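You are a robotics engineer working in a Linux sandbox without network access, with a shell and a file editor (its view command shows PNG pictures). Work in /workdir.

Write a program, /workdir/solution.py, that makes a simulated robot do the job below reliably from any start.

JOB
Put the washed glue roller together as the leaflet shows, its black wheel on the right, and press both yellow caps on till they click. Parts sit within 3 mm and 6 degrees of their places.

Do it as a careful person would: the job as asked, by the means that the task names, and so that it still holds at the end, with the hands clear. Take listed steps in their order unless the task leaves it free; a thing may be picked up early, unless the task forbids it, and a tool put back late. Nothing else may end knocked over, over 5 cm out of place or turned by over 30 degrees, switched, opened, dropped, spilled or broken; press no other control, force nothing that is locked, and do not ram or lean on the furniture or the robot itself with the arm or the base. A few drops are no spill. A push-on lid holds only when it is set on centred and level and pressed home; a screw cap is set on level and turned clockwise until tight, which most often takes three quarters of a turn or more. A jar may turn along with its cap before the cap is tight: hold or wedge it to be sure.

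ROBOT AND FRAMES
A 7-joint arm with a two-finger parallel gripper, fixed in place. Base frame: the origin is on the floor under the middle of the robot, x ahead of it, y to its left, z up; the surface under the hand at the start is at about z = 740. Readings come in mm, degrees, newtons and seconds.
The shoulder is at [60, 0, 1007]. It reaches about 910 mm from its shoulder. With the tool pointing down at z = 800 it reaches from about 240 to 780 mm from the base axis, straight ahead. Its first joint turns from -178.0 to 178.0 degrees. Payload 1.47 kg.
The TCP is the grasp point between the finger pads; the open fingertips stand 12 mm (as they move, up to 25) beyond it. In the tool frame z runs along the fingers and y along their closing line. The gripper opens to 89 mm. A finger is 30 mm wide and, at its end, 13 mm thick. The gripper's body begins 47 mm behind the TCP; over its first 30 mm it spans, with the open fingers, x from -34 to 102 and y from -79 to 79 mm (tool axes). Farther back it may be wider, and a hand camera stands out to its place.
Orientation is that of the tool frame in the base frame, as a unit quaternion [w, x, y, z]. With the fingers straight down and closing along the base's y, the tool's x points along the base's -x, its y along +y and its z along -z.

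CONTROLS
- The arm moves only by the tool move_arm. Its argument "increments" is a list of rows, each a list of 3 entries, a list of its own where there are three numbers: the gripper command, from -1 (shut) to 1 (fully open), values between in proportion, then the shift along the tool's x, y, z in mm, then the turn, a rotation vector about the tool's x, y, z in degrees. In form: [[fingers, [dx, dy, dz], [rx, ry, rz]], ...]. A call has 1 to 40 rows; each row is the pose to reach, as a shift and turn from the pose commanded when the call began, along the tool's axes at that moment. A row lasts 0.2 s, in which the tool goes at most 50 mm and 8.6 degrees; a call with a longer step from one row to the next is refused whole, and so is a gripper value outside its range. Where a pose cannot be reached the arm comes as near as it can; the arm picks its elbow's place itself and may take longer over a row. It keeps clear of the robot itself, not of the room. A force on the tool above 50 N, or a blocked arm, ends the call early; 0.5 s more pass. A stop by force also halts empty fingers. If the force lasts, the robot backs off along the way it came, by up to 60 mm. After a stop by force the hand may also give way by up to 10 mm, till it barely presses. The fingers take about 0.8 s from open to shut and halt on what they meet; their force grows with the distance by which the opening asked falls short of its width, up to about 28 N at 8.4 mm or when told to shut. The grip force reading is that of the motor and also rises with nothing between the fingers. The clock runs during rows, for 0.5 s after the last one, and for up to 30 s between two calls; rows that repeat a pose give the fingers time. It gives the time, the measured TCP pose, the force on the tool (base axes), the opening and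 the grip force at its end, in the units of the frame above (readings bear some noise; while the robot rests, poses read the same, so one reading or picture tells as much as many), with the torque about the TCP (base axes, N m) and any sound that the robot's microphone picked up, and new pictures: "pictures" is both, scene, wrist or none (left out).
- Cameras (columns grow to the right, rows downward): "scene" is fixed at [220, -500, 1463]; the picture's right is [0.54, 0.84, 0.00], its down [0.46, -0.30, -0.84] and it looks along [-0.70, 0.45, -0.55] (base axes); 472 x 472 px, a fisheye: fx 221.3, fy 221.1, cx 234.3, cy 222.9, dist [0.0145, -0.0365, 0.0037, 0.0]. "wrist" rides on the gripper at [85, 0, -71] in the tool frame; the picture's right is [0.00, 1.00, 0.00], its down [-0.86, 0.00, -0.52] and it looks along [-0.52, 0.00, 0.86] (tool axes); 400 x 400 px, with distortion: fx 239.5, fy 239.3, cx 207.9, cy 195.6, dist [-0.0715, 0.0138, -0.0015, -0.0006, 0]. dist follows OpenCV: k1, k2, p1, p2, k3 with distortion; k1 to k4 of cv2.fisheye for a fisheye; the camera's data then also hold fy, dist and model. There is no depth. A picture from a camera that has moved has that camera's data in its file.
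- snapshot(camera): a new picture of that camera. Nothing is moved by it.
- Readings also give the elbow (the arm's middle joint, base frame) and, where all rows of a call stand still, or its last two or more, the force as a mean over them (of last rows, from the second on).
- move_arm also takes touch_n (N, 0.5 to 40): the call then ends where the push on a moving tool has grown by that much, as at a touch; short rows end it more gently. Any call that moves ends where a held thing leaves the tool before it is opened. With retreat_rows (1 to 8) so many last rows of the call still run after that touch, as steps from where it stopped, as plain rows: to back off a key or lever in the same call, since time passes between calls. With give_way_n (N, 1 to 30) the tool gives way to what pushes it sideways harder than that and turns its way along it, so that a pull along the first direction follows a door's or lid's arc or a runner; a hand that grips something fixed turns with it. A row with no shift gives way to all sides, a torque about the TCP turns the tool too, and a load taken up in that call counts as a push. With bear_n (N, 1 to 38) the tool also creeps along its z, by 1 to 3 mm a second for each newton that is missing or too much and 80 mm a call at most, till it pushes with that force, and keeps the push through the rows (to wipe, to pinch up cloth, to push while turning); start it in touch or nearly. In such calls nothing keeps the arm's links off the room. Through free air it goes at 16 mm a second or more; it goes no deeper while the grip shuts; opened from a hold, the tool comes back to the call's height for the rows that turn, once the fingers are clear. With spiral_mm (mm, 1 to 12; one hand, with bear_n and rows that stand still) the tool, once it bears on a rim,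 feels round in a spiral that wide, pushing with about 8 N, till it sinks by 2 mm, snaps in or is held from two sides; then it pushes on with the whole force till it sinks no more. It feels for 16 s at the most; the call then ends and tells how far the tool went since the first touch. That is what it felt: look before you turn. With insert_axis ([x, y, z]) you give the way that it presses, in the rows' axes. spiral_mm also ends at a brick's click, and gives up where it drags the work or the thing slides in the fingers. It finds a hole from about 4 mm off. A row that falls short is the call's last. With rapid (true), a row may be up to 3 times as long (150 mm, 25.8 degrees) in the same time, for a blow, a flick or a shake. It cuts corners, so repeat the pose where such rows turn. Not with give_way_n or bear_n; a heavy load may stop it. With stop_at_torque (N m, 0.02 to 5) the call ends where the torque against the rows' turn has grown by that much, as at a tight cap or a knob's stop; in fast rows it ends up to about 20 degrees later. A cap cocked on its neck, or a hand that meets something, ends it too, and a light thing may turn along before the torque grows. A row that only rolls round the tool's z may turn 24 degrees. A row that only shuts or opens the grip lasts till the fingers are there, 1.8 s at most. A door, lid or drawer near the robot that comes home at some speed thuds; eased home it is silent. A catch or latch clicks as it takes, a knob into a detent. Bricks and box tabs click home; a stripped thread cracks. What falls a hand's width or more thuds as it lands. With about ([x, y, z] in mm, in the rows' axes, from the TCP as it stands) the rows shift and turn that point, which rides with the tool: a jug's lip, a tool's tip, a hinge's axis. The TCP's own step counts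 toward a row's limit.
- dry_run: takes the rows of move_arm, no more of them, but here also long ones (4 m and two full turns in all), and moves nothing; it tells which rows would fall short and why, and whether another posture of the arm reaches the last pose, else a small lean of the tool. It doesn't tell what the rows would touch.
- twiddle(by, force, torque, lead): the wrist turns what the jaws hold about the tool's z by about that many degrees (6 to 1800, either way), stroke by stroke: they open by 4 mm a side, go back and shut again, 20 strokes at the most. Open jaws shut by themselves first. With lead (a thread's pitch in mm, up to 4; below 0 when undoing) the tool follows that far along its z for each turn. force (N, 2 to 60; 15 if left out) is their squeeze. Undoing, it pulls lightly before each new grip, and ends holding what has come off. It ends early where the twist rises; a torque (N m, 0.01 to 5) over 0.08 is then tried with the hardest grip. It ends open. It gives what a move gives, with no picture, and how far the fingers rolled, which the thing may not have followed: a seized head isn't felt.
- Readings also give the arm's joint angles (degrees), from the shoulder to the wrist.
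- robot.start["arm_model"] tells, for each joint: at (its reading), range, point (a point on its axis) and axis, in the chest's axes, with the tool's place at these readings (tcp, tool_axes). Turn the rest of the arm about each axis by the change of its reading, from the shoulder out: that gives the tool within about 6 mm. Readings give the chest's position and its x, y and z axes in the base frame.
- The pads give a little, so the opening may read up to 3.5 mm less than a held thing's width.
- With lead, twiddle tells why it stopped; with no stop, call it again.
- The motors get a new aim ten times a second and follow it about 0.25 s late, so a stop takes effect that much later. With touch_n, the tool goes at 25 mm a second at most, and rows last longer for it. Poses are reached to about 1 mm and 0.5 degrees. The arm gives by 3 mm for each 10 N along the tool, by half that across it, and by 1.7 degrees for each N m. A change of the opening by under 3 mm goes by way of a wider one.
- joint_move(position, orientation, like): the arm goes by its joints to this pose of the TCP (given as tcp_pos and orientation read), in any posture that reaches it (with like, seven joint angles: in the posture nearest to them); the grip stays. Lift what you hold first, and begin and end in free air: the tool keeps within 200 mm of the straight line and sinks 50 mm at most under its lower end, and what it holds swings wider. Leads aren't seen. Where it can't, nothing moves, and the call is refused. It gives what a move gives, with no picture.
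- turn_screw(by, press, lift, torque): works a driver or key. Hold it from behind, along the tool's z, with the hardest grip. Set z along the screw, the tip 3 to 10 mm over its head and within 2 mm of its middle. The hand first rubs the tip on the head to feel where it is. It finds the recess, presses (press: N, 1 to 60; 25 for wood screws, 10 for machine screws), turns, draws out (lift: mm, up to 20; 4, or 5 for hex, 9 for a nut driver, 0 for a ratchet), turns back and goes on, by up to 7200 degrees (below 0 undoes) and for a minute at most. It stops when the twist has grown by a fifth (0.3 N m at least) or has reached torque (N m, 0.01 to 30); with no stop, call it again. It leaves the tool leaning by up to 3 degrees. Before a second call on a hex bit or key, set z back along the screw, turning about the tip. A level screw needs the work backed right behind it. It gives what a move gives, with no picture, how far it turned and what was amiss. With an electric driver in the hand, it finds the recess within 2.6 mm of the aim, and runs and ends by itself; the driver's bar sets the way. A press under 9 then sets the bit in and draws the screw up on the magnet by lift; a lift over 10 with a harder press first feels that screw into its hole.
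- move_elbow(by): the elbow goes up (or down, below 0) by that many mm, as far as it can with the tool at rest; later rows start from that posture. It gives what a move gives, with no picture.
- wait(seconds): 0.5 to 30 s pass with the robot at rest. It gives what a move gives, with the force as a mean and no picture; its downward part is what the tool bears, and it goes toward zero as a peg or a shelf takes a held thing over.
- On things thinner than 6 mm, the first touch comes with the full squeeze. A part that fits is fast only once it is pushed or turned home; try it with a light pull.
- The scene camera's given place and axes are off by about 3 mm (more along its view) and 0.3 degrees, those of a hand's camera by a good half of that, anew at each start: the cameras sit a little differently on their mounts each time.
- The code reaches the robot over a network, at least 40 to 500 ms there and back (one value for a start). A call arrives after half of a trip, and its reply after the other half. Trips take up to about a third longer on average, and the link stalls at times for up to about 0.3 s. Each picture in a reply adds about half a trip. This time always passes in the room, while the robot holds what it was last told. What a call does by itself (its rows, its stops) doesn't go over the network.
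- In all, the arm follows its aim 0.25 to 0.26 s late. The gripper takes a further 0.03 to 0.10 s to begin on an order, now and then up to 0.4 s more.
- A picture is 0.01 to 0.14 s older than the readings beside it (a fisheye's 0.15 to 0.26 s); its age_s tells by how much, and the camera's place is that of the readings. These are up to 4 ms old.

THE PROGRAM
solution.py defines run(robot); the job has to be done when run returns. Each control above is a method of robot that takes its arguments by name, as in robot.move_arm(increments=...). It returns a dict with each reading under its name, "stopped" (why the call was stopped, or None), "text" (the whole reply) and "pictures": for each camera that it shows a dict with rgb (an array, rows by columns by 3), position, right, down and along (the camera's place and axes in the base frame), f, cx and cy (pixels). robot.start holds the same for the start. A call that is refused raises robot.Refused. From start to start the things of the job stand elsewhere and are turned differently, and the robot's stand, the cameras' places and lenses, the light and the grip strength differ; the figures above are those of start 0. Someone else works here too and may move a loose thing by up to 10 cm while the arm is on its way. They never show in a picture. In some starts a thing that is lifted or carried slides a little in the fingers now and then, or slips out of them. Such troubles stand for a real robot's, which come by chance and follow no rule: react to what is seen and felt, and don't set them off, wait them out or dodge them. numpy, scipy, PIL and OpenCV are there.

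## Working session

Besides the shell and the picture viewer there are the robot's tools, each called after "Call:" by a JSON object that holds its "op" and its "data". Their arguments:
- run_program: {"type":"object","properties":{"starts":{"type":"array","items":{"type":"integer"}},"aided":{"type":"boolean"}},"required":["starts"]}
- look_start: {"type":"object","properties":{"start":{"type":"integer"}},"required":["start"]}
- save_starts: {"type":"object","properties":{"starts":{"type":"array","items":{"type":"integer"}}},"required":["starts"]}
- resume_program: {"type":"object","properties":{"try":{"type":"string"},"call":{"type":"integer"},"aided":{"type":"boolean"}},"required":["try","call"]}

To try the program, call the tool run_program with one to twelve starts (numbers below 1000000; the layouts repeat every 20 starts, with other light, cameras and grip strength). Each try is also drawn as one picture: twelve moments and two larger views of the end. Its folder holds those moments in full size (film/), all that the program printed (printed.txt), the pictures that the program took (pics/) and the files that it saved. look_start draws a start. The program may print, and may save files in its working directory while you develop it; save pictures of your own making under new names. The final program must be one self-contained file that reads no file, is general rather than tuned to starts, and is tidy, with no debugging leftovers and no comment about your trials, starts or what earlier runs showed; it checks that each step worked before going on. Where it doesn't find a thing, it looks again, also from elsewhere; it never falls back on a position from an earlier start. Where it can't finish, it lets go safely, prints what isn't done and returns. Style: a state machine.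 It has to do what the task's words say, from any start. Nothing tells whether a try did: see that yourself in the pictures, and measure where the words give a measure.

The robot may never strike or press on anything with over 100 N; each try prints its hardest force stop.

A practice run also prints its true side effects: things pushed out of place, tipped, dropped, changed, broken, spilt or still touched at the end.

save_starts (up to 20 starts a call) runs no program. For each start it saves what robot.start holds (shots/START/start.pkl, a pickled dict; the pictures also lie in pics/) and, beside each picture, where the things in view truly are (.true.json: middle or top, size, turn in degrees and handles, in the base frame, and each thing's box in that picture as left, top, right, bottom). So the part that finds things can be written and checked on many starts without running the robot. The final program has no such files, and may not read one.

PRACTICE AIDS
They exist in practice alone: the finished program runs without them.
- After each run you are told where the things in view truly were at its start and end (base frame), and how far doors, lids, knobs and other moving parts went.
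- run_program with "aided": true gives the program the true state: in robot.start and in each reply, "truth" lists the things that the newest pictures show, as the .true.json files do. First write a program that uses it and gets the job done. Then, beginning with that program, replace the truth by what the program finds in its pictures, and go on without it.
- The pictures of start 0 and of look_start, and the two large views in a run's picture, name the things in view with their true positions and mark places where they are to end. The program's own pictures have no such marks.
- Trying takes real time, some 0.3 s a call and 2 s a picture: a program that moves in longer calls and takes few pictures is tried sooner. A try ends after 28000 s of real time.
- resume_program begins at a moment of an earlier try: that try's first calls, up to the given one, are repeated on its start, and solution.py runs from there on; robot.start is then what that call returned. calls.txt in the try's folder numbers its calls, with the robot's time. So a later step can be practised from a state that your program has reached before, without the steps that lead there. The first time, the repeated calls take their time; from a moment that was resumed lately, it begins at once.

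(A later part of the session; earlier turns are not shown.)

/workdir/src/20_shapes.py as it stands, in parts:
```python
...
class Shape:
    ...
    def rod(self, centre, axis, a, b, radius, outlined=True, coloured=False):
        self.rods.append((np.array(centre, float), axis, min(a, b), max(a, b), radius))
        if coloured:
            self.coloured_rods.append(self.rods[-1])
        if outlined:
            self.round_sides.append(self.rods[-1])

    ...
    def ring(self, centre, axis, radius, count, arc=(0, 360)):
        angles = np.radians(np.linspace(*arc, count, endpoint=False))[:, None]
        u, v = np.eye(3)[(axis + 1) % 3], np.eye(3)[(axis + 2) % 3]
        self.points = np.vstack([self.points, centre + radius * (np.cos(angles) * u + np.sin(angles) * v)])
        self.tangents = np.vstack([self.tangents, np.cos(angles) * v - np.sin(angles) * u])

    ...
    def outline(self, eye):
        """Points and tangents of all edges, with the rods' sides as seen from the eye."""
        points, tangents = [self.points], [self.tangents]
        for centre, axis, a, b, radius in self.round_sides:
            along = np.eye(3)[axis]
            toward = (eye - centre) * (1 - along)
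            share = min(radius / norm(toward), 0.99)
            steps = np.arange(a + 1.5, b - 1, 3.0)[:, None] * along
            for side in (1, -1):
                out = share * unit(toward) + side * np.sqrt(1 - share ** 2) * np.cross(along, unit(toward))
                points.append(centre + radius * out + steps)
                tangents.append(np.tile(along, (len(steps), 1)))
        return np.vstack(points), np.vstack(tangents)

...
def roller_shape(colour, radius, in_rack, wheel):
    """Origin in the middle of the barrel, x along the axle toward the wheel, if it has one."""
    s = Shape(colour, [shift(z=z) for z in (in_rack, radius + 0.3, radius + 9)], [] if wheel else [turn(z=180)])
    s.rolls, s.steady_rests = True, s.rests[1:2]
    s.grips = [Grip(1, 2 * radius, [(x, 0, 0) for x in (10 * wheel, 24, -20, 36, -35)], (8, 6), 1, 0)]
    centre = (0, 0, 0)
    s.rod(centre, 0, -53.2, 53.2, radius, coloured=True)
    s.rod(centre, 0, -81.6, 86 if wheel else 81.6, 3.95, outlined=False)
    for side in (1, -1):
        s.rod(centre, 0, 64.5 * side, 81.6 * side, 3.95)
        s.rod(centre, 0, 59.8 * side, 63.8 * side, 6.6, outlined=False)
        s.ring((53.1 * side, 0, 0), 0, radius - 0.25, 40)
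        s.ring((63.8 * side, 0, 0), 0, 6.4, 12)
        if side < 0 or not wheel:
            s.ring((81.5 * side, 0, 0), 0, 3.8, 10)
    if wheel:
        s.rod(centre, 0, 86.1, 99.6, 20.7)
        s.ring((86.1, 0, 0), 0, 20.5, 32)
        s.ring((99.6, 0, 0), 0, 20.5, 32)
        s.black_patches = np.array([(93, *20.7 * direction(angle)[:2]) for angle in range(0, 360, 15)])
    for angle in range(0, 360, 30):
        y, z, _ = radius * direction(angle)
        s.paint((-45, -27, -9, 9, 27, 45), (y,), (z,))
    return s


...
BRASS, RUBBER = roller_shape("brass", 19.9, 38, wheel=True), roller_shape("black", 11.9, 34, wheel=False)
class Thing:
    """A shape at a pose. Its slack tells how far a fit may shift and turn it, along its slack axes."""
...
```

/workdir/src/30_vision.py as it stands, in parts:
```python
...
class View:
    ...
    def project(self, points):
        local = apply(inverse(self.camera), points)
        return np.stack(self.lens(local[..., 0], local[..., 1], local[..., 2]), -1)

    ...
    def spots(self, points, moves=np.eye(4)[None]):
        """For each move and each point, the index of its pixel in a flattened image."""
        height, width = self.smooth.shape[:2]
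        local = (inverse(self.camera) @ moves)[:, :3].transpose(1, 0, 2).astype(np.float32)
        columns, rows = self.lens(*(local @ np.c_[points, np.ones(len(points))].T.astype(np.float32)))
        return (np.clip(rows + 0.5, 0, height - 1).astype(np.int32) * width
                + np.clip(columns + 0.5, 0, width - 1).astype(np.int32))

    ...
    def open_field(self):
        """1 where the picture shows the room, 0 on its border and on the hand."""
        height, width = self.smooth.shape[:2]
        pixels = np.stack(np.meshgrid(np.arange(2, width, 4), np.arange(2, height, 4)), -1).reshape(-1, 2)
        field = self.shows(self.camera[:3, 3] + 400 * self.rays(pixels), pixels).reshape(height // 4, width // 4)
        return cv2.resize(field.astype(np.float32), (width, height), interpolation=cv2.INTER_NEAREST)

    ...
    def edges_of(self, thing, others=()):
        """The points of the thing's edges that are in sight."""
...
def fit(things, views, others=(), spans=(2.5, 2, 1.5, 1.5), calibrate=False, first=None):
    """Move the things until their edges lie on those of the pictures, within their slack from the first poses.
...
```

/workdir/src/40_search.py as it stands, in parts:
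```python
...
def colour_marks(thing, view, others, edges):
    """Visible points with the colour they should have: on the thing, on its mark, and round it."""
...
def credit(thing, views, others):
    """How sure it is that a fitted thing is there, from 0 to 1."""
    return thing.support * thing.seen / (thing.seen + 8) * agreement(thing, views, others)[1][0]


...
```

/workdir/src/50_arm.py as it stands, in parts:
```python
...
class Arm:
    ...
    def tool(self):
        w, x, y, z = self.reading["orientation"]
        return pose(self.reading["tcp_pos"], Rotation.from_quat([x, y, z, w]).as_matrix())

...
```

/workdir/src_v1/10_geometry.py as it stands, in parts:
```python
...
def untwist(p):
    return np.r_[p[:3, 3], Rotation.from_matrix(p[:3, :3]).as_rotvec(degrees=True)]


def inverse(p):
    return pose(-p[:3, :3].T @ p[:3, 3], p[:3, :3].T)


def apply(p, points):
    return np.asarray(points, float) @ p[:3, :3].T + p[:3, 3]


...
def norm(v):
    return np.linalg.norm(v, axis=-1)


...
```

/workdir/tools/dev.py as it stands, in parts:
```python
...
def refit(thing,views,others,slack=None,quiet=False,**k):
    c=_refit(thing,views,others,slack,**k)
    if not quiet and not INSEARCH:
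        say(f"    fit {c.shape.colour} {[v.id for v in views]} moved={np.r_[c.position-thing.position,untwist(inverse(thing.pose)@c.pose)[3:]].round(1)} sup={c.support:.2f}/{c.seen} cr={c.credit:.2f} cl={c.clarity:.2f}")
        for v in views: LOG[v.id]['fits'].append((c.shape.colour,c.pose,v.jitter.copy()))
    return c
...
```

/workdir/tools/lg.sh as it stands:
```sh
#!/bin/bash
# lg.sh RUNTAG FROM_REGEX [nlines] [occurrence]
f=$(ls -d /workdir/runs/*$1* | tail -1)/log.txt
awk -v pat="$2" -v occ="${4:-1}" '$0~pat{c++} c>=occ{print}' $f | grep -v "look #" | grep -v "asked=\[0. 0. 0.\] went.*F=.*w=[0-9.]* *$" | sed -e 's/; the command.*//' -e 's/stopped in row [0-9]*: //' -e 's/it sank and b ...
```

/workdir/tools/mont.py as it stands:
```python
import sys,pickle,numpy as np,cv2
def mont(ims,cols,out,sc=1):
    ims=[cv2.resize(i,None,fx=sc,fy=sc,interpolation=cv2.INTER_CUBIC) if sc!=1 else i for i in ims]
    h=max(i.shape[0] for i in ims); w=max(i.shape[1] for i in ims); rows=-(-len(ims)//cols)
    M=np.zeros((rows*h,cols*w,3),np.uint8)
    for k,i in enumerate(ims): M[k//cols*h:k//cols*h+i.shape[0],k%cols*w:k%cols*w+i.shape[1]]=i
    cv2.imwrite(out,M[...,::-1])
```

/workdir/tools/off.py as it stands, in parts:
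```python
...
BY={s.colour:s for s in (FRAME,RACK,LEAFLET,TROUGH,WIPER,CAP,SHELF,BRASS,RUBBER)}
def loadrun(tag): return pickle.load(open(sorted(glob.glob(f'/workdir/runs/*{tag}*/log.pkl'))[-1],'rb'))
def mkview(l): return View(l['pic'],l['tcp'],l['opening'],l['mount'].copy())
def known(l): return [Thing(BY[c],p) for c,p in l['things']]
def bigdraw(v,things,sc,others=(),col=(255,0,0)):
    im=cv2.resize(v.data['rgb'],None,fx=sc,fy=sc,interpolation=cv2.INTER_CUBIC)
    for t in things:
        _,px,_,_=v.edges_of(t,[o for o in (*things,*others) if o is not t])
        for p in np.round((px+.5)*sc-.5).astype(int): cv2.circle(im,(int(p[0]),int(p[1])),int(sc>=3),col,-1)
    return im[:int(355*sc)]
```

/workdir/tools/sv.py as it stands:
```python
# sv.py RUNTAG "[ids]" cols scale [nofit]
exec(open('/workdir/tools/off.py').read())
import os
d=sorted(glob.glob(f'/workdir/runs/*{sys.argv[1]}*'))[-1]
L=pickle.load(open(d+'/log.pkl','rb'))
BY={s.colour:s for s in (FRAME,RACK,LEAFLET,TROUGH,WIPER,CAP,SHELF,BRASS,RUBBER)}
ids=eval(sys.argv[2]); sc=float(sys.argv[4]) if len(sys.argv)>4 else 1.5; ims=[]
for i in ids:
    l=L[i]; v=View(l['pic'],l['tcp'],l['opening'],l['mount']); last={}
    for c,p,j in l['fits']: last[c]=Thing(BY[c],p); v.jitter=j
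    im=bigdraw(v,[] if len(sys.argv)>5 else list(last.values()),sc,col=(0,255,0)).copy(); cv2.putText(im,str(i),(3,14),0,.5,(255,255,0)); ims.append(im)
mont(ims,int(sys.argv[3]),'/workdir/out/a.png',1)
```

```bash
cd /workdir; ls runs/018_start4 runs/018_start4/film | head -30; tools/lg.sh 018_start5 "== pick .rubber" 48; echo; tools/lg.sh 018_start9 "== pick .brass" 36
```

```text
runs/018_start4:
calls.txt
film
film.png
log.pkl
log.txt
pics
printed.txt
solution.py

runs/018_start4/film:
00_0s.png
01_21s.png
02_79s.png
03_98s.png
04_123s.png
05_149s.png
06_202s.png
07_246s.png
08_294s.png
09_348s.png
10_438s.png
11_510s.png
== pick [rubber roller] t=362.8 cpu=169
 fit black [48] moved=[0.3 0.4 -0.2 -0. 0. 0.1] sup=0.83/132 cr=0.48 cl=0.53
 mv t=405.2 {touch_n: 5} asked=[-0.3 -0.8 -46.8] went=[0.7 -4.8 -48.] F=[0.1, 0.7, 0.2] w=43.4 
 fit black [49] moved=[0.4 -0.3 -0.6 0. 0. -0.] sup=0.88/132 cr=0.49 cl=0.55
 mv t=407.4 {touch_n: 5} asked=[-1.4 2.8 -22.] went=[-1.6 3.1 -19.5] F=[0.4, -0.5, 0.3] w=43.4 
 mv t=411.8 {give_way_n: 3, touch_n: 20} asked=[0. -0. 45.] went=[0.7 0.9 45.2] F=[-0.2, 0.2, -0.9] w=24.0 lift=-7.3 
 fit black [50] moved=[0.3 -1. -1.1 0. 0.4 0.1] sup=0.86/99 cr=0.56 cl=0.56
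 HOLD [-1. -0.3 -1.1 0. 0.4 0.1] cl=0.56
== carry [rubber roller] t=411.8 cpu=171
 fit black [51] moved=[0.1 -0.2 -0. -0. 0.1 0.1] sup=0.78/100 cr=0.56 cl=0.44
 fit red [51] moved=[0.3 -0.3 -0.3 -0. 0. 0.1] sup=0.92/268 cr=0.83 cl=0.51
 mv t=419.3 {touch_n: 8} asked=[1.1 -0.1 -24.2] went=[1.2 -0.8 -23.] F=[-0.5, -0.5, -1.0] w=24.0 lift=26.9 
 fit black [52] moved=[-0.1 0.2 4.2 0. 5.3 -0.5] sup=0.64/110 cr=0.40 cl=0.27
 HOLD [0.2 0.1 4.2 0. 5.3 -0.5] cl=0.27
 fit red [52] moved=[1.2 -0.4 -0. -0. 0. -0.] sup=0.89/239 cr=0.78 cl=0.51
 mv t=420.8 {touch_n: 8} asked=[0.1 -1.1 -1.5] went=[-0.9 -1.8 -1.5] F=[0.5, 0.7, -0.4] w=24.0 lift=26.4 
 fit black [53] moved=[-0.4 -1.1 1.6 -0. 1.1 -0.] sup=0.71/112 cr=0.48 cl=0.36
 HOLD [-1.2 0.2 1.6 -0. 1.1 -0.] cl=0.36
 fit red [53] moved=[0.2 -0.1 -0.1 0. 0. 0.1] sup=0.90/192 cr=0.80 cl=0.52
 mv t=422.5 {touch_n: 8} asked=[0. 0.5 -1.6] went=[0.2 1.7 -0.7] F=[-1.4, 0.1, -1.6] w=24.0 lift=26.4 
 fit black [54] moved=[-0.1 -0.2 0.7 -0. 0.7 0.] sup=0.76/112 cr=0.50 cl=0.36
 fit red [54] moved=[0.4 0.1 -0.4 -0. 0. -0.] sup=0.91/186 cr=0.80 cl=0.50
 mv t=424.2 {touch_n: 8} asked=[0.4 0.1 -0.6] went=[1.3 -0.5 -0.8] F=[-0.9, -0.6, 0.1] w=24.0 lift=25.4 
 fit black [55] moved=[-0.2 -0.4 1.1 -0. 1.2 -0.] sup=0.71/112 cr=0.50 cl=0.33
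 HOLD [-0.4 0.1 1.1 -0. 1.2 -0.] cl=0.33
 fit red [55] moved=[0.8 -0.4 -0.4 0. -0. -0.] sup=0.92/185 cr=0.75 cl=0.51
 mv t=425.9 {touch_n: 8} asked=[-0.2 -0. 0.4] went=[-0.8 0.3 0.4] F=[-3.0, -0.4, 0.3] w=24.0 lift=26.6 
 fit black [56] moved=[-0.2 -1.2 0.1 0. -0.6 0.] sup=0.77/111 cr=0.50 cl=0.32
 fit red [56] moved=[1.1 -0. -0.6 0. 0. -0.1] sup=0.89/184 cr=0.73 cl=0.50
 mv t=427.6 {touch_n: 8} asked=[-0.1 1.5 -0.9] went=[0.4 0.4 -1.2] F=[-2.4, -0.5, 0.2] w=24.0 lift=25.4 
== insert [rubber roller] t=427.6 cpu=175
 mv t=429.3 {touch_n: 3} asked=[0. 0. -12.] went=[-0.8 -0.5 -4.6] F=[0.0, 0.2, -1.1] w=24.0 lift=20.8 TOUCH
 mv t=430.6 {touch_n: 6, give_way_n: 2} asked=[0. 0. -6.] went=[-0.3 1.7 0.2] F=[-0.5, -0.3, -0.3] w=24.0 lift=20.8 TOUCH
!! Trouble(it did not go in)
== recover [rubber roller] t=430.6 cpu=175
 mv t=432.6 {give_way_n: 3, touch_n: 20} asked=[0. 0. 28.4] went=[0.7 -1.8 27.1] F=[-0.5, -0.3, -1.7] w=24.0 lift=47.9 
== carry [rubber roller] t=432.6 cpu=175
 fit black [57] moved=[0.4 1.3 -4.2 -0. -4.2 0.3] sup=0.77/113 cr=0.51 cl=0.41
 HOLD [1.3 -0.3 -4.2 -0. -4.2 0.3] cl=0.41
 fit red [57] moved=[0.5 -0.2 0. -0. 0. 0.] sup=0.92/204 cr=0.69 cl=0.51
 mv t=436.8 {touch_n: 8} asked=[-0.3 0.7 -20.8] went=[-0.1 0.3 -21.4] F=[-1.3, 0.0, -1.0] w=24.0 lift=25.9 
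 fit black [58] moved=[-0.6 -2.8 3.1 0. 1.3 -0.2] sup=0.73/109 cr=0.49 cl=0.34
 HOLD [-2.8 0.2 3.1 0. 1.3 -0.2] cl=0.34
 fit red [58] moved=[0.6 0. -0.8 -0. 0. -0.] sup=0.90/225 cr=0.77 cl=0.49
 mv t=438.5 {touch_n: 8} asked=[0.2 3.3 -2.8] went=[-1.1 0.8 -1.1] F=[0.5, -0.1, -1.8] w=24.0 lift=26.6 
 fit black [59] moved=[-0.3 -3.1 2.1 -0. 0.3 0.1] sup=0.81/86 cr=0.54 cl=0.39
 HOLD [-3.1 -0.1 2.1 -0. 0.3 0.1] cl=0.39
 fit red [59] moved=[0.5 -0.7 0.7 -0. 0. 0.] sup=0.85/191 cr=0.71 cl=0.50

== pick [brass roller] t=253.7 cpu=162
 fit brass [33] moved=[0.4 0.7 -0.3 -0. 0. 0.] sup=0.73/194 cr=0.37 cl=0.28
 mv t=297.1 {touch_n: 5} asked=[-1.5 -0. -47.7] went=[-3.3 -0.6 -47.1] F=[0.3, -0.6, -0.3] w=59.7 
 fit brass [34] moved=[-1.6 -0.7 0.1 -0. -0. 0.1] sup=0.61/186 cr=0.29 cl=0.21
 mv t=299.5 {touch_n: 5} asked=[0.4 0.4 -23.] went=[0.4 0.2 -22.9] F=[0.2, 0.6, 0.2] w=59.7 
 mv t=303.7 {give_way_n: 3, touch_n: 20} asked=[0. 0. 45.] went=[0.5 -0.3 44.3] F=[-0.2, -0.6, -3.3] w=39.1 lift=25.4 
 fit brass [35] moved=[-0.1 -0.1 0.4 0. -0.7 -0.] sup=0.71/149 cr=0.39 cl=0.25
== carry [brass roller] t=303.7 cpu=163
!! Trouble(it slipped out of the fingers)
== recover [brass roller] t=305.5 cpu=163
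== locate [brass roller] t=305.5 cpu=163
 fit brass [36, 37] moved=[4.7 -5.1 0. 0. -0. 4.1] sup=0.13/376 cr=0.03 cl=0.06
 search brass -> [411.7 213.7 778.] [0. 0. -55.] sup=0.36 cr=0.20 66s
 fit brass [36, 37] moved=[1.3 2.9 10.3 0. 0.8 -0.4] sup=0.75/409 cr=0.42 cl=0.35
 misfit 10.8 mm 0.9 deg [1.3 2.9 10.3]
 fit brass [36, 37, 38, 39] moved=[4.3 3.2 0. 0. 0. -2.3] sup=0.20/771 cr=0.04 cl=0.08
 search brass -> [420.7 213.5 778.] [-0. -0. -55.] sup=0.44 cr=0.22 67s
 fit brass [36, 37, 38, 39] moved=[-8.3 2.7 9. -0. -0.2 0.8] sup=0.76/845 cr=0.46 cl=0.34
 misfit 12.6 mm 0.8 deg [-8.3 2.7 9.]
== choose_grasp [brass roller] t=358.4 cpu=300
 plan w=39.8+20 lean=0/10 drop=21 cost=3.9 staging=False at=[433. 187. 803.]
== pick [brass roller] t=358.4 cpu=303
 fit brass [40] moved=[0.3 0.4 -0.2 -0. 0. -0.1] sup=0.83/176 cr=0.44 cl=0.36
 mv t=396.6 {touch_n: 5} asked=[-0.6 1. -48.4] went=[-1.7 1.1 -49.2] F=[-0.2, 0.3, -1.1] w=60.1 
 fit brass [41] moved=[0.7 -1.8 -0.5 -0. 0. -0.] sup=0.87/159 cr=0.55 cl=0.37
 mv t=398.9 {touch_n: 5} asked=[1.2 -1.5 -22.8] went=[1.4 -1.7 -23.3] F=[0.0, 0.1, 0.6] w=60.1 
 mv t=403.3 {give_way_n: 3, touch_n: 20} asked=[0. 0. 45.] went=[0.3 -0.1 45.2] F=[0.4, 0.3, -2.6] w=39.3 lift=34.3 
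 fit brass [42] moved=[-0.6 1.2 0.9 -0. -0.1 -0.] sup=0.94/114 cr=0.67 cl=0.40
 HOLD [-1.3 0.2 0.9 -0. -0.1 -0.] cl=0.40
== carry [brass roller] t=403.3 cpu=304
 fit brass [43] moved=[0.1 0.1 -0.8 0. -0.9 0.] sup=0.81/112 cr=0.43 cl=0.36
 fit red [43] moved=[0.4 0.9 -0. 0. -0. -0.] sup=0.95/207 cr=0.85 cl=0.45
 mv t=411.3 {touch_n: 8} asked=[0.4 -0. -31.7] went=[-0.3 0.1 -32.2] F=[-1.3, 0.0, -2.5] w=39.3 lift=58.3 
 fit brass [44] moved=[0. -0. -0.4 0. -0.6 0.] sup=0.88/113 cr=0.44 cl=0.37
 fit red [44] moved=[0.1 1.1 -0.6 0. -0. 0.1] sup=0.91/189 cr=0.80 cl=0.41
 mv t=413.0 {touch_n: 8} asked=[0.9 -0.4 -0.7] went=[0.8 -0.7 -0.4] F=[1.2, 0.1, -3.3] w=39.3 lift=57.7 
```

View /workdir/runs/018_start9/film.png

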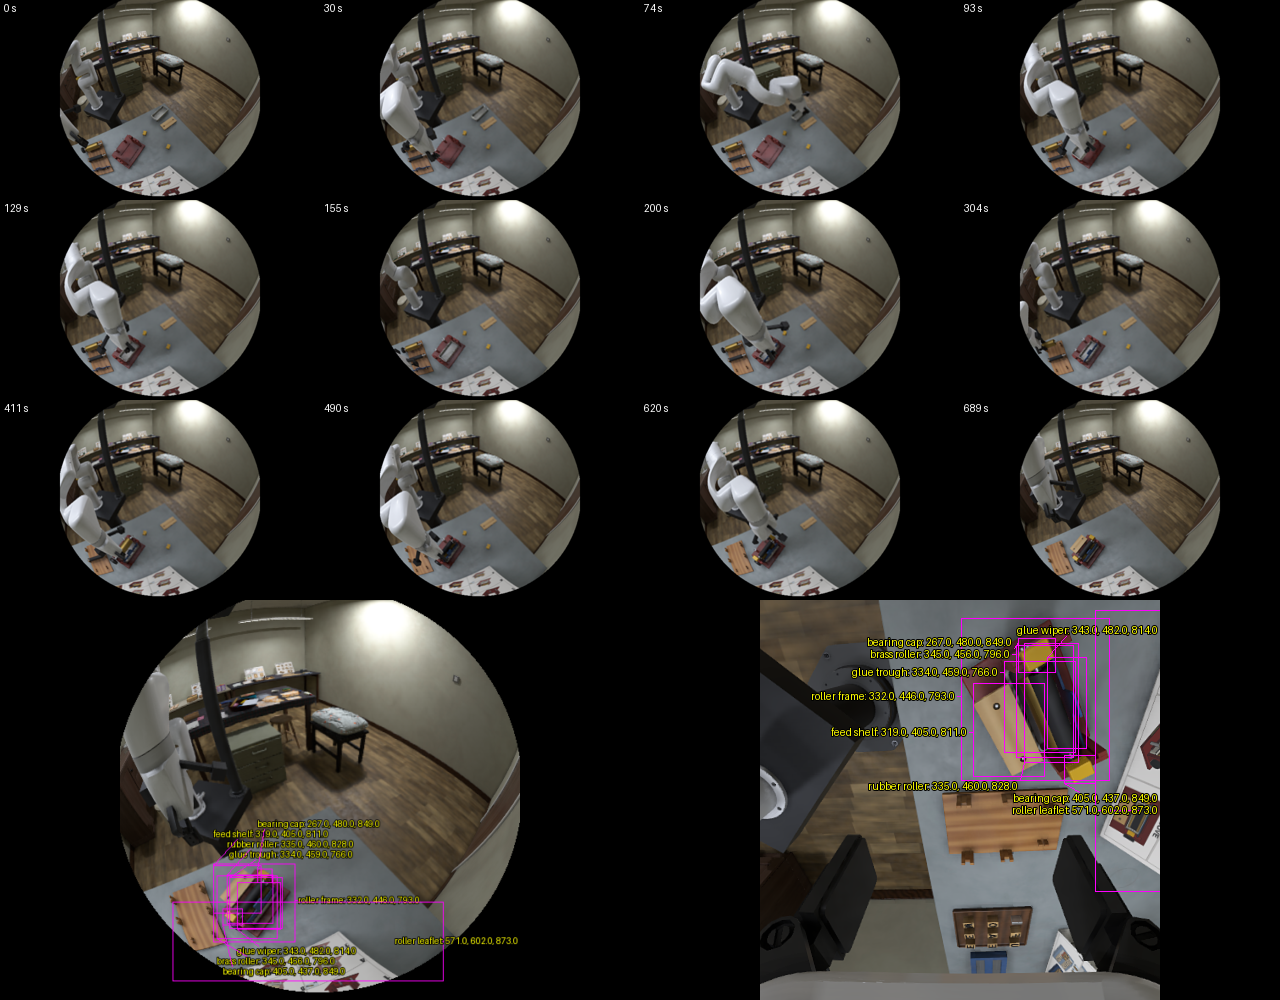

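```bash
cd /workdir && grep "^==" runs/018_start9/log.txt | awk '{c=$NF; sub("cpu=","",c); if (c-p>4) print prev, c-p; p=c; prev=$2" "$3}' | tr '\n' ';'; echo; grep -n "search" runs/018_start9/log.txt | cut -c1-110; python3 tools/sv.py 018_start5 "[51,52,53,58]" 2 2
```

```text
survey [trough] 7;take_stock [trough] 13;locate [brass 121;locate [brass 137;
8:    search white -> [498.6 541.9 740. ] [-28.  13. -47.] sup=0.96 cr=0.81 1s
9:    search red -> [334.2 461.  740.3] [  0.   0. -17.] sup=0.88 cr=0.87 6s
18:    search white -> [499.1 538.8 740. ] [-28.  13. -47.] sup=0.87 cr=0.74 1s
19:    search oak -> [469.6 271.2 740.2] [ -0.  -0. -46.] sup=0.76 cr=0.73 4s
20:    search yellow -> [246.1 669.4 749.8] [ 0. -0. 80.] sup=0.85 cr=0.70 1s
21:    search yellow -> [187.7 511.9 749.8] [ 0. -0. 88.] sup=0.85 cr=0.56 4s
22:    search beech -> [ 80.7 648.1 744.8] [  0.   0. 139.] sup=0.85 cr=0.81 1s
23:    search grey -> [ 15.9 579.6 754. ] [ -0.   0. 150.] sup=0.68 cr=0.62 2s
119:    search brass -> [412.9 214.7 777.9] [  0.   0. -45.] sup=0.82 cr=0.42 58s
124:    search brass -> [412.7 214.5 777.9] [  0.   0. -45.] sup=0.79 cr=0.43 61s
148:    search brass -> [411.7 213.7 778. ] [  0.   0. -55.] sup=0.36 cr=0.20 66s
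154:    search brass -> [420.7 213.5 778. ] [ -0.  -0. -55.] sup=0.44 cr=0.22 67s
```

View /workdir/out/a.png

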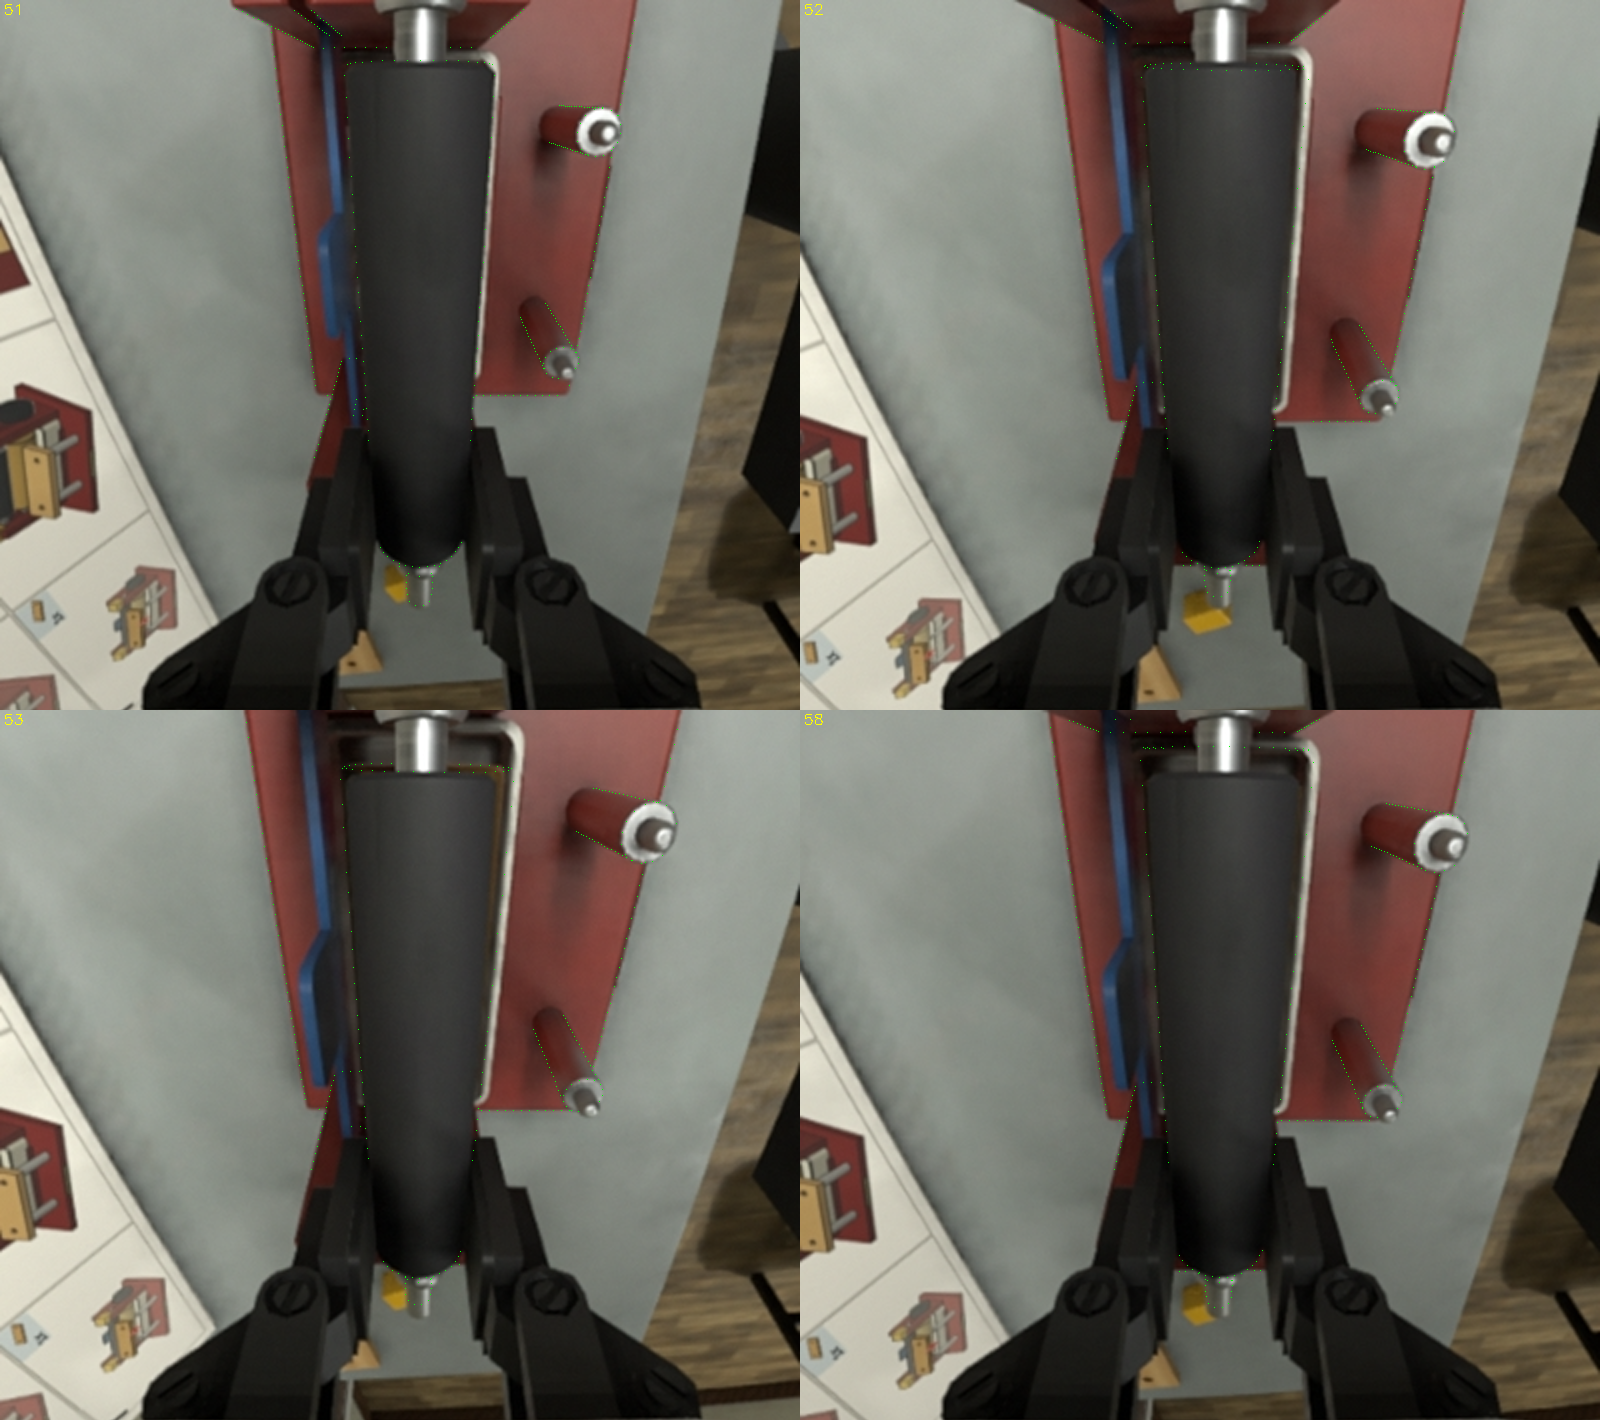

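```bash
cd /workdir && cat > tools/t13.py <<'E'
exec(open('/workdir/tools/off.py').read())
ims=[]
L=loadrun('018_start5')
for tag,i,c in (('018_start5',50,'black'),('018_start9',42,'brass'),('018_start4',None,'brass'),('018_start7',None,'black')):
    L=loadrun(tag)
    if i is None: i=[k for k,l in enumerate(L) if l['hold'] is None and any(f[0]==c for f in l['fits'])]; i=[k for k in i if L[k+1]['hold'] is not None][0]
    v=mkview(L[i]); t=Thing(BY[c],[p for cc,p,j in L[i]['fits'] if cc==c][-1]); e=apply(t.pose,[(62,0,0),(-62,0,0)]); px=v.project(e); p=px[px[:,1].argmin()]
    im=bigdraw(v,[t],5,col=(0,255,0)); x,y=np.clip((p*5-(380,300)).astype(int),0,(2000-760,1775-600)); ims.append(im[y:y+600,x:x+760])
mont(ims,2,'out/a.png',1)
E
python3 tools/t13.py
```

```text
(no output)
```

View /workdir/out/a.png

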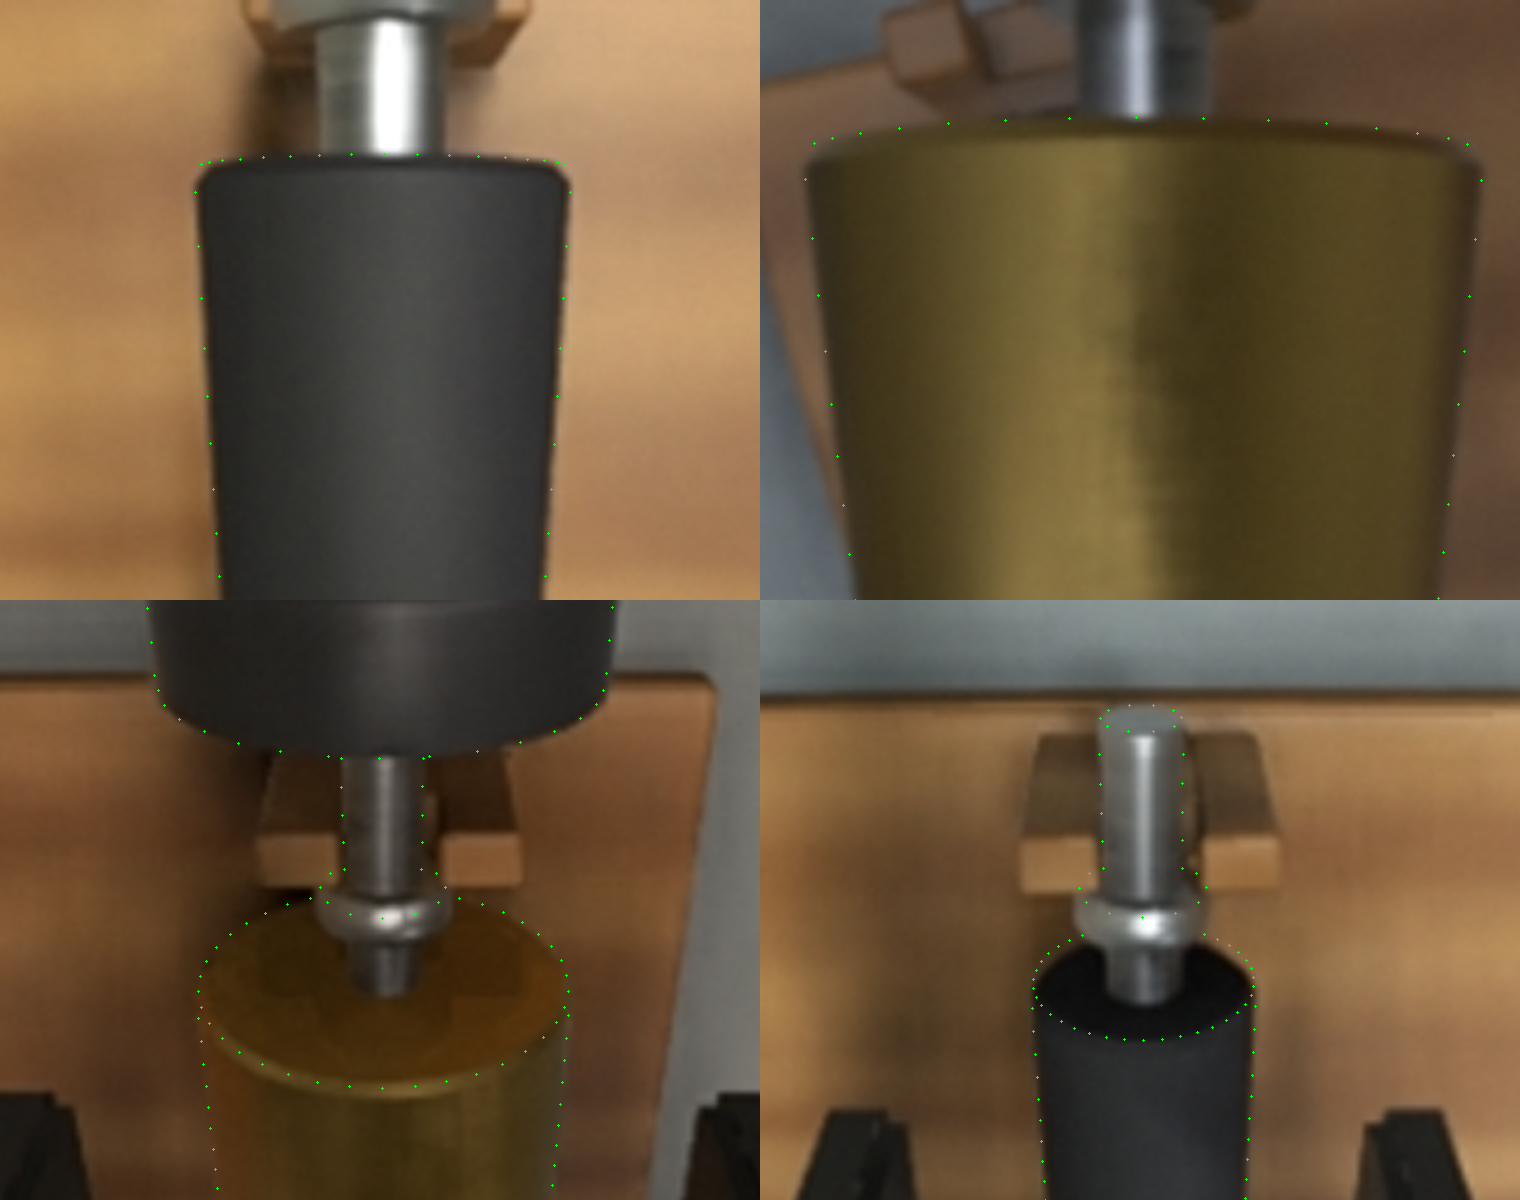

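```bash
cd /workdir && python3 - <<'E'
p='src/20_shapes.py'; s=open(p).read()
def rep(a,b):
    global s
    assert a in s,a
    s=s.replace(a,b)
rep("steps = np.arange(a + 1.5, b - 1, 3.0)[:, None] * along","steps = np.arange(a + 1, b - 0.7, min(3.0, (b - a) / 8))[:, None] * along")
rep("        s.rod(centre, 0, 64.5 * side, 81.6 * side, 3.95)\n","        s.rod(centre, 0, 53.2 * side, 60 * side, 3.95)\n        s.rod(centre, 0, 64.5 * side, 81.6 * side, 3.95)\n")
rep("        s.ring((63.8 * side, 0, 0), 0, 6.4, 12)\n","        s.ring((53.3 * side, 0, 0), 0, 4.0, 12)\n        s.ring((60 * side, 0, 0), 0, 6.0, 12)\n")
rep("s.rod(centre, 0, 59.8 * side, 63.8 * side, 6.6, outlined=False)","s.rod(centre, 0, 60 * side, 63.8 * side, 6.2, outlined=False)")
open(p,'w').write(s)
E
cat > tools/t14.py <<'E'
exec(open('/workdir/tools/off.py').read())
def comps(thing,views,others):
    sums,counts=np.zeros((2,3))
    for view in views:
        e=view.edges_of(thing,others)
        for k,(m,im) in enumerate(colour_marks(thing,view,others,e)):
            sp=view.spots(m); counts[k]+=view.open_field.take(sp).sum(); sums[k]+=im.take(sp).sum()
    return sums[0]/(counts[0]+1),*((sums[1:]+1)/(counts[1:]+1))
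R={}
for s in (4,5,7,9):
    L=loadrun(f'018_start{s}')
    for i,l in enumerate(L):
        if i<10: continue
        last={c:(p,j) for c,p,j in l['fits']}
        for c,(p,j) in last.items():
            v=mkview(l); v.jitter=j; t=Thing(BY[c],p,(1,1,1,1,1,1)); K=[k for k in known(l) if not(k.shape is t.shape and norm(k.position-t.position)<30)]
            if c=='red' and l['hold'] is not None: continue
            fit([t],[v],K); R.setdefault((c,l['hold'] is not None),[]).append((t.support,t.clarity,*comps(t,[v],K),credit(t,[v],K)))
for k in sorted(R): a=np.array(R[k]); print(k,len(a),'med',np.median(a,0),'p10',np.percentile(a,10,axis=0))
L=loadrun('018_start5')
for i in range(50,60):
    v=mkview(L[i]); K=known(L[i]); t=Thing(RUBBER,v.tool@L[51]['hold'],(4,.3,4,.25,5,.8),v.tool[:3,:3]); a=refit(t,[v],K,span=16); b=refit(t,[v],K,(.3,.3,.3,.2,.3,.2),span=2)
    print(i,untwist(inverse(t.pose)@a.pose),'%.2f %.2f | %.2f %.2f'%(a.clarity,a.support,b.clarity,b.support))
E
export OMP_NUM_THREADS=1 OPENBLAS_NUM_THREADS=1; python3 tools/t14.py
```

```text
('beech', False) 24 med [0.98 0.61 0.95 1.   1.   0.89] p10 [0.87 0.52 0.95 1.   1.   0.79]
('beech', True) 17 med [0.99 0.57 0.94 1.   1.   0.8 ] p10 [0.95 0.51 0.87 1.   0.74 0.67]
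('black', False) 26 med [0.79 0.44 0.67 1.   0.94 0.5 ] p10 [0.7  0.35 0.55 1.   0.89 0.42]
('black', True) 33 med [0.75 0.37 0.83 1.   0.85 0.52] p10 [0.65 0.29 0.74 1.   0.75 0.43]
('blue', False) 24 med [0.94 0.59 0.94 1.   1.   0.85] p10 [0.88 0.51 0.56 1.   1.   0.51]
('blue', True) 13 med [0.93 0.59 0.95 1.   1.   0.84] p10 [0.88 0.53 0.95 1.   1.   0.8 ]
('brass', False) 36 med [0.76 0.34 0.57 0.96 1.   0.43] p10 [0.65 0.23 0.47 0.86 1.   0.32]
('brass', True) 21 med [0.73 0.26 0.63 0.85 1.   0.41] p10 [0.68 0.25 0.6  0.34 0.99 0.37]
('grey', False) 21 med [0.96 0.52 0.95 1.   0.99 0.8 ] p10 [0.81 0.42 0.85 1.   0.85 0.67]
('grey', True) 15 med [0.76 0.42 0.89 1.   1.   0.64] p10 [0.72 0.37 0.83 1.   0.94 0.59]
('red', False) 56 med [0.84 0.45 0.87 1.   1.   0.71] p10 [0.7  0.37 0.64 1.   1.   0.51]
('yellow', False) 48 med [0.9  0.56 0.88 1.   1.   0.74] p10 [0.8  0.49 0.82 1.   1.   0.63]
('yellow', True) 38 med [0.91 0.52 0.71 1.   1.   0.54] p10 [0.8  0.36 0.44 1.   1.   0.36]
50 [-0.01 -0.02  0.02  0.    0.07  0.  ] 0.53 0.89 | 0.53 0.89
51 [-0.16 -0.07 -0.16 -0.   -0.01  0.05] 0.43 0.81 | 0.44 0.81
52 [ 0.78  0.27  7.98  0.   -2.47 -0.27] 0.30 0.55 | 0.28 0.61
53 [-0.4   0.3   6.2   0.01  7.32 -0.24] 0.35 0.71 | 0.32 0.75
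54 [-0.06  0.09  0.22  0.    0.47 -0.14] 0.37 0.82 | 0.36 0.82
55 [-0.06  0.08  0.24  0.    0.47 -0.16] 0.38 0.82 | 0.37 0.83
56 [-0.07  0.08  0.28  0.    0.52 -0.14] 0.37 0.77 | 0.37 0.81
57 [-0.2   0.14  1.19  0.    1.73 -0.3 ] 0.41 0.77 | 0.37 0.71
58 [-3.09  0.31  5.72  0.    4.4  -0.56] 0.30 0.63 | 0.27 0.59
59 [-0.09  0.12  0.39  0.    0.7  -0.28] 0.37 0.79 | 0.35 0.77
```

```bash
cd /workdir && tools/lg.sh 018_start4 "== insert .trough" 9; tools/lg.sh 018_start9 "== insert .trough" 9;  tools/lg.sh 018_start9 "== insert .brass" 9; tools/lg.sh 018_start9 "== insert .right" 11; tools/lg.sh 018_start4 "== insert .left" 11; tools/lg.sh 018_start4 "== insert .shelf" 9; grep -h "plan w" runs/018*/log.txt | cut -c1-60
```

```text
== insert [trough] t=101.7 cpu=30
 mv t=105.1 {touch_n: 3} asked=[0. 0. -12.] went=[0.3 2. -15.2] F=[0.1, 0.1, -0.5] w=56.0 lift=84.7 
 mv t=112.0 {touch_n: 6, give_way_n: 2} asked=[0. 0. -86.7] went=[0.1 -1.3 -76.5] F=[0.0, 0.4, 0.9] w=56.0 lift=8.2 TOUCH
 mv t=113.4 {touch_n: 6, give_way_n: 2} asked=[0. 0. -10.2] went=[1.4 1.2 -0.1] F=[0.1, 0.2, 1.0] w=56.0 lift=8.1 TOUCH
 mv t=114.8 {touch_n: 6, give_way_n: 2} asked=[0. 0. -10.1] went=[1.5 0.2 -1.4] F=[-0.2, 0.4, 0.5] w=56.0 lift=6.7 TOUCH
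 mv t=122.6 {bear_n: 8, spiral_mm: 2.5} asked=[0. 0. 0.] went=[-4.7 -0.3 -6.1] F=[0.5, 0.3, 1.8] w=56.0 lift=0.6 SANK
 mv t=129.7 {give_way_n: 3, touch_n: 20} asked=[0. 0. 99.3] went=[-0.4 -1. 100.5] F=[-0.4, 0.1, 0.2] w=61.2 
== check [trough] t=129.7 cpu=30
 fit red [18, 19] moved=[0.2 -0.1 0.1 0.1 0. 0.2] sup=0.92/1069 cr=0.89 cl=0.50
== insert [trough] t=93.3 cpu=29
 mv t=96.6 {touch_n: 3} asked=[0. 0. -12.] went=[1.4 1.3 -15.] F=[1.1, 0.3, -0.5] w=56.0 lift=84.0 
 mv t=103.8 {touch_n: 6, give_way_n: 2} asked=[0. 0. -86.] went=[0.3 -1.1 -82.3] F=[-0.2, 0.3, 0.1] w=56.0 lift=1.7 TOUCH
 mv t=105.2 {touch_n: 6, give_way_n: 2} asked=[0. 0. -3.7] went=[0.1 -0.1 -0.5] F=[1.0, -1.2, 4.4] w=56.0 lift=1.2 
 mv t=122.0 {bear_n: 8, spiral_mm: 2.5} asked=[0. 0. 0.] went=[-3.3 -2. -0.8] F=[0.4, -0.3, 8.4] w=56.4 lift=0.5 
 mv t=129.3 {give_way_n: 3, touch_n: 20} asked=[-0. -0. 95.1] went=[1.2 1.5 93.6] F=[0.5, 1.1, -0.3] w=61.6 
== check [trough] t=129.3 cpu=30
 fit red [17, 18] moved=[-0.2 0.7 0.1 0. 0. 0.2] sup=0.83/1166 cr=0.80 cl=0.40
 fit grey [17, 18] moved=[-2.3 0.4 0.4 -0.1 0.1 -0.9] sup=0.82/431 cr=0.70 cl=0.43
== insert [brass roller] t=414.8 cpu=306
 mv t=418.1 {touch_n: 3} asked=[0. 0. -12.] went=[0.4 0.7 -12.] F=[0.2, -0.5, -3.9] w=39.3 lift=45.4 
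 mv t=420.7 {touch_n: 6, give_way_n: 2} asked=[0. 0. -24.4] went=[0.5 0.3 -25.2] F=[-0.2, -0.3, -3.3] w=39.3 lift=20.2 
 mv t=425.3 {give_way_n: 3, touch_n: 20} asked=[0. 0. 59.1] went=[-1.6 -0.2 61.] F=[0.6, 0.0, 0.0] w=44.9 
== check [brass roller] t=425.3 cpu=306
 fit red [47, 48] moved=[0.6 1.1 0.1 0. -0. 0.1] sup=0.87/1160 cr=0.84 cl=0.44
 fit brass [47, 48] moved=[0.6 0.2 -0.1 0. -0.5 0.5] sup=0.68/253 cr=0.39 cl=0.27
 misfit 0.7 mm 0.7 deg [0.6 0.2 -0.1]
== locate [rubber roller] t=438.8 cpu=308
== insert [right cap] t=533.5 cpu=318
 mv t=536.4 {touch_n: 3} asked=[0. 0. -12.] went=[0.6 0. -9.] F=[0.7, 1.4, 0.1] w=19.5 lift=2.1 TOUCH
 mv t=537.9 {touch_n: 6, give_way_n: 2} asked=[0. 0. -4.1] went=[0.1 -0.1 -0.5] F=[0.4, 1.1, 2.9] w=19.5 lift=1.6 
 mv t=539.3 {touch_n: 6, give_way_n: 2} asked=[0. 0. -3.6] went=[0.3 0. 0.3] F=[0.2, 1.4, 7.0] w=19.5 lift=1.9 
 mv t=540.5 {touch_n: 6, give_way_n: 2} asked=[0. 0. -3.9] went=[0.2 1. -0.6] F=[-0.2, 0.7, -0.1] w=19.5 lift=1.3 snap TOUCH
 mv t=557.8 {bear_n: 20, spiral_mm: 2.5} asked=[0. 0. 0.] went=[1. -0.3 -1.7] F=[-1.9, 4.2, 1.1] w=19.5 lift=-0.5 pop 
 mv t=559.2 {} asked=[0. 0. 0.] went=[0.7 -3.4 0.3] F=[0.4, -0.1, 0.2] w=24.6 snap 
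 mv t=560.8 {give_way_n: 3, touch_n: 20} asked=[0. 0. 19.6] went=[0.1 0.7 19.] F=[-0.7, 0.1, 0.3] w=24.6 
== check [right cap] t=560.8 cpu=318
 fit red [67, 68] moved=[-0.3 -0.6 -0. 0. -0. -0.4] sup=0.80/945 cr=0.76 cl=0.38
 fit yellow [67, 68] moved=[-0.2 -0.8 -0.8 1.5 -0.1 1.6] sup=0.88/224 cr=0.78 cl=0.54
== insert [left cap] t=428.2 cpu=60
 mv t=431.4 {touch_n: 3} asked=[0. 0. -11.7] went=[0.6 -0.9 -8.7] F=[0.6, 0.1, -0.2] w=19.4 lift=1.0 TOUCH
 mv t=434.0 {bear_n: 20, spiral_mm: 2.5} asked=[0. 0. 0.] went=[-0.3 -0.2 -1.4] F=[-0.5, 0.6, 2.0] w=19.4 lift=-0.4 snap SANK
 mv t=437.6 {give_way_n: 3, touch_n: 20} asked=[-0. 0. 20.9] went=[1.3 2. 20.8] F=[-0.2, 0.2, 0.5] w=24.8 
== check [left cap] t=437.6 cpu=60
 fit red [69, 70] moved=[0.2 0.5 -0. -0. 0. 0.] sup=0.85/964 cr=0.79 cl=0.46
 fit yellow [69, 70] moved=[0.1 -0.2 -0.4 1. 0.2 -0.2] sup=0.94/209 cr=0.74 cl=0.64
 misfit 0.5 mm 1.1 deg [0.1 -0.2 -0.4]
== locate [shelf] t=445.2 cpu=63
 fit beech [71, 72] moved=[0.3 -0. 0.1 -0. 0. -0.] sup=0.94/430 cr=0.90 cl=0.62
 fit beech [71, 72] moved=[0. 0.1 0.4 -0.1 -0.1 0.] sup=0.94/430 cr=0.90 cl=0.61
== insert [shelf] t=488.9 cpu=68
 mv t=492.4 {touch_n: 3} asked=[0. 0. -12.] went=[0.5 -0.5 -10.2] F=[-0.4, 0.1, 0.2] w=48.3 lift=1.8 
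 mv t=497.4 {give_way_n: 3, touch_n: 20} asked=[0. 0. 56.9] went=[-0.8 0.9 58.] F=[-0.3, 0.1, -0.6] w=54.0 
== check [shelf] t=497.4 cpu=68
 fit red [80, 81] moved=[-0.2 0.6 -0. 0.1 0. -0.1] sup=0.91/611 cr=0.76 cl=0.51
 fit beech [80, 81] moved=[0.4 -0.2 -0.3 -0.1 0.2 -0.3] sup=0.99/401 cr=0.95 cl=0.62
 misfit 0.6 mm 0.4 deg [0.4 -0.2 -0.3]
== withdraw [shelf] t=506.8 cpu=69
    plan w=56+20 lean=12/12 drop=0 cost=1.3 staging=False at
    plan w=32+20 lean=0/0 drop=0 cost=0.0 staging=False at=[
    plan w=39.8+20 lean=0/10 drop=21 cost=3.8 staging=False 
    plan w=23.8+20 lean=0/0 drop=0 cost=0.9 staging=False at
    plan w=20+20 lean=0/0 drop=0 cost=0.0 staging=False at=[
    plan w=20+20 lean=1/2 drop=0 cost=0.0 staging=False at=[
    plan w=48+20 lean=0/0 drop=2 cost=0.4 staging=False at=[
    plan w=56+20 lean=12/12 drop=0 cost=1.6 staging=False at
    plan w=32+20 lean=0/0 drop=0 cost=0.0 staging=False at=[
    plan w=39.8+20 lean=0/10 drop=21 cost=3.8 staging=False 
    plan w=23.8+20 lean=0/0 drop=0 cost=0.9 staging=False at
    plan w=20+20 lean=0/0 drop=0 cost=0.0 staging=False at=[
    plan w=20+20 lean=0/0 drop=0 cost=0.0 staging=False at=[
    plan w=48+20 lean=6/6 drop=2 cost=0.6 staging=False at=[
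    plan w=56+20 lean=12/12 drop=0 cost=1.3 staging=False at
    plan w=32+20 lean=0/0 drop=0 cost=0.0 staging=False at=[
    plan w=39.8+20 lean=0/10 drop=21 cost=3.8 staging=False 
    plan w=23.8+20 lean=0/0 drop=0 cost=0.9 staging=False at
    plan w=20+20 lean=0/0 drop=0 cost=0.0 staging=False at=[
    plan w=20+20 lean=12/12 drop=0 cost=0.8 staging=False at
    plan w=48+20 lean=0/0 drop=2 cost=0.4 staging=False at=[
    plan w=56+20 lean=12/12 drop=0 cost=1.3 staging=False at
    plan w=32+20 lean=0/0 drop=0 cost=0.0 staging=False at=[
    plan w=39.8+20 lean=0/10 drop=21 cost=3.8 staging=False 
    plan w=39.8+20 lean=0/10 drop=21 cost=3.9 staging=False 
    plan w=23.8+20 lean=0/0 drop=0 cost=0.9 staging=False at
    plan w=20+20 lean=0/0 drop=0 cost=0.9 staging=False at=[
    plan w=20+20 lean=0/0 drop=0 cost=0.0 staging=False at=[
    plan w=48+20 lean=0/0 drop=2 cost=0.4 staging=False at=[
```

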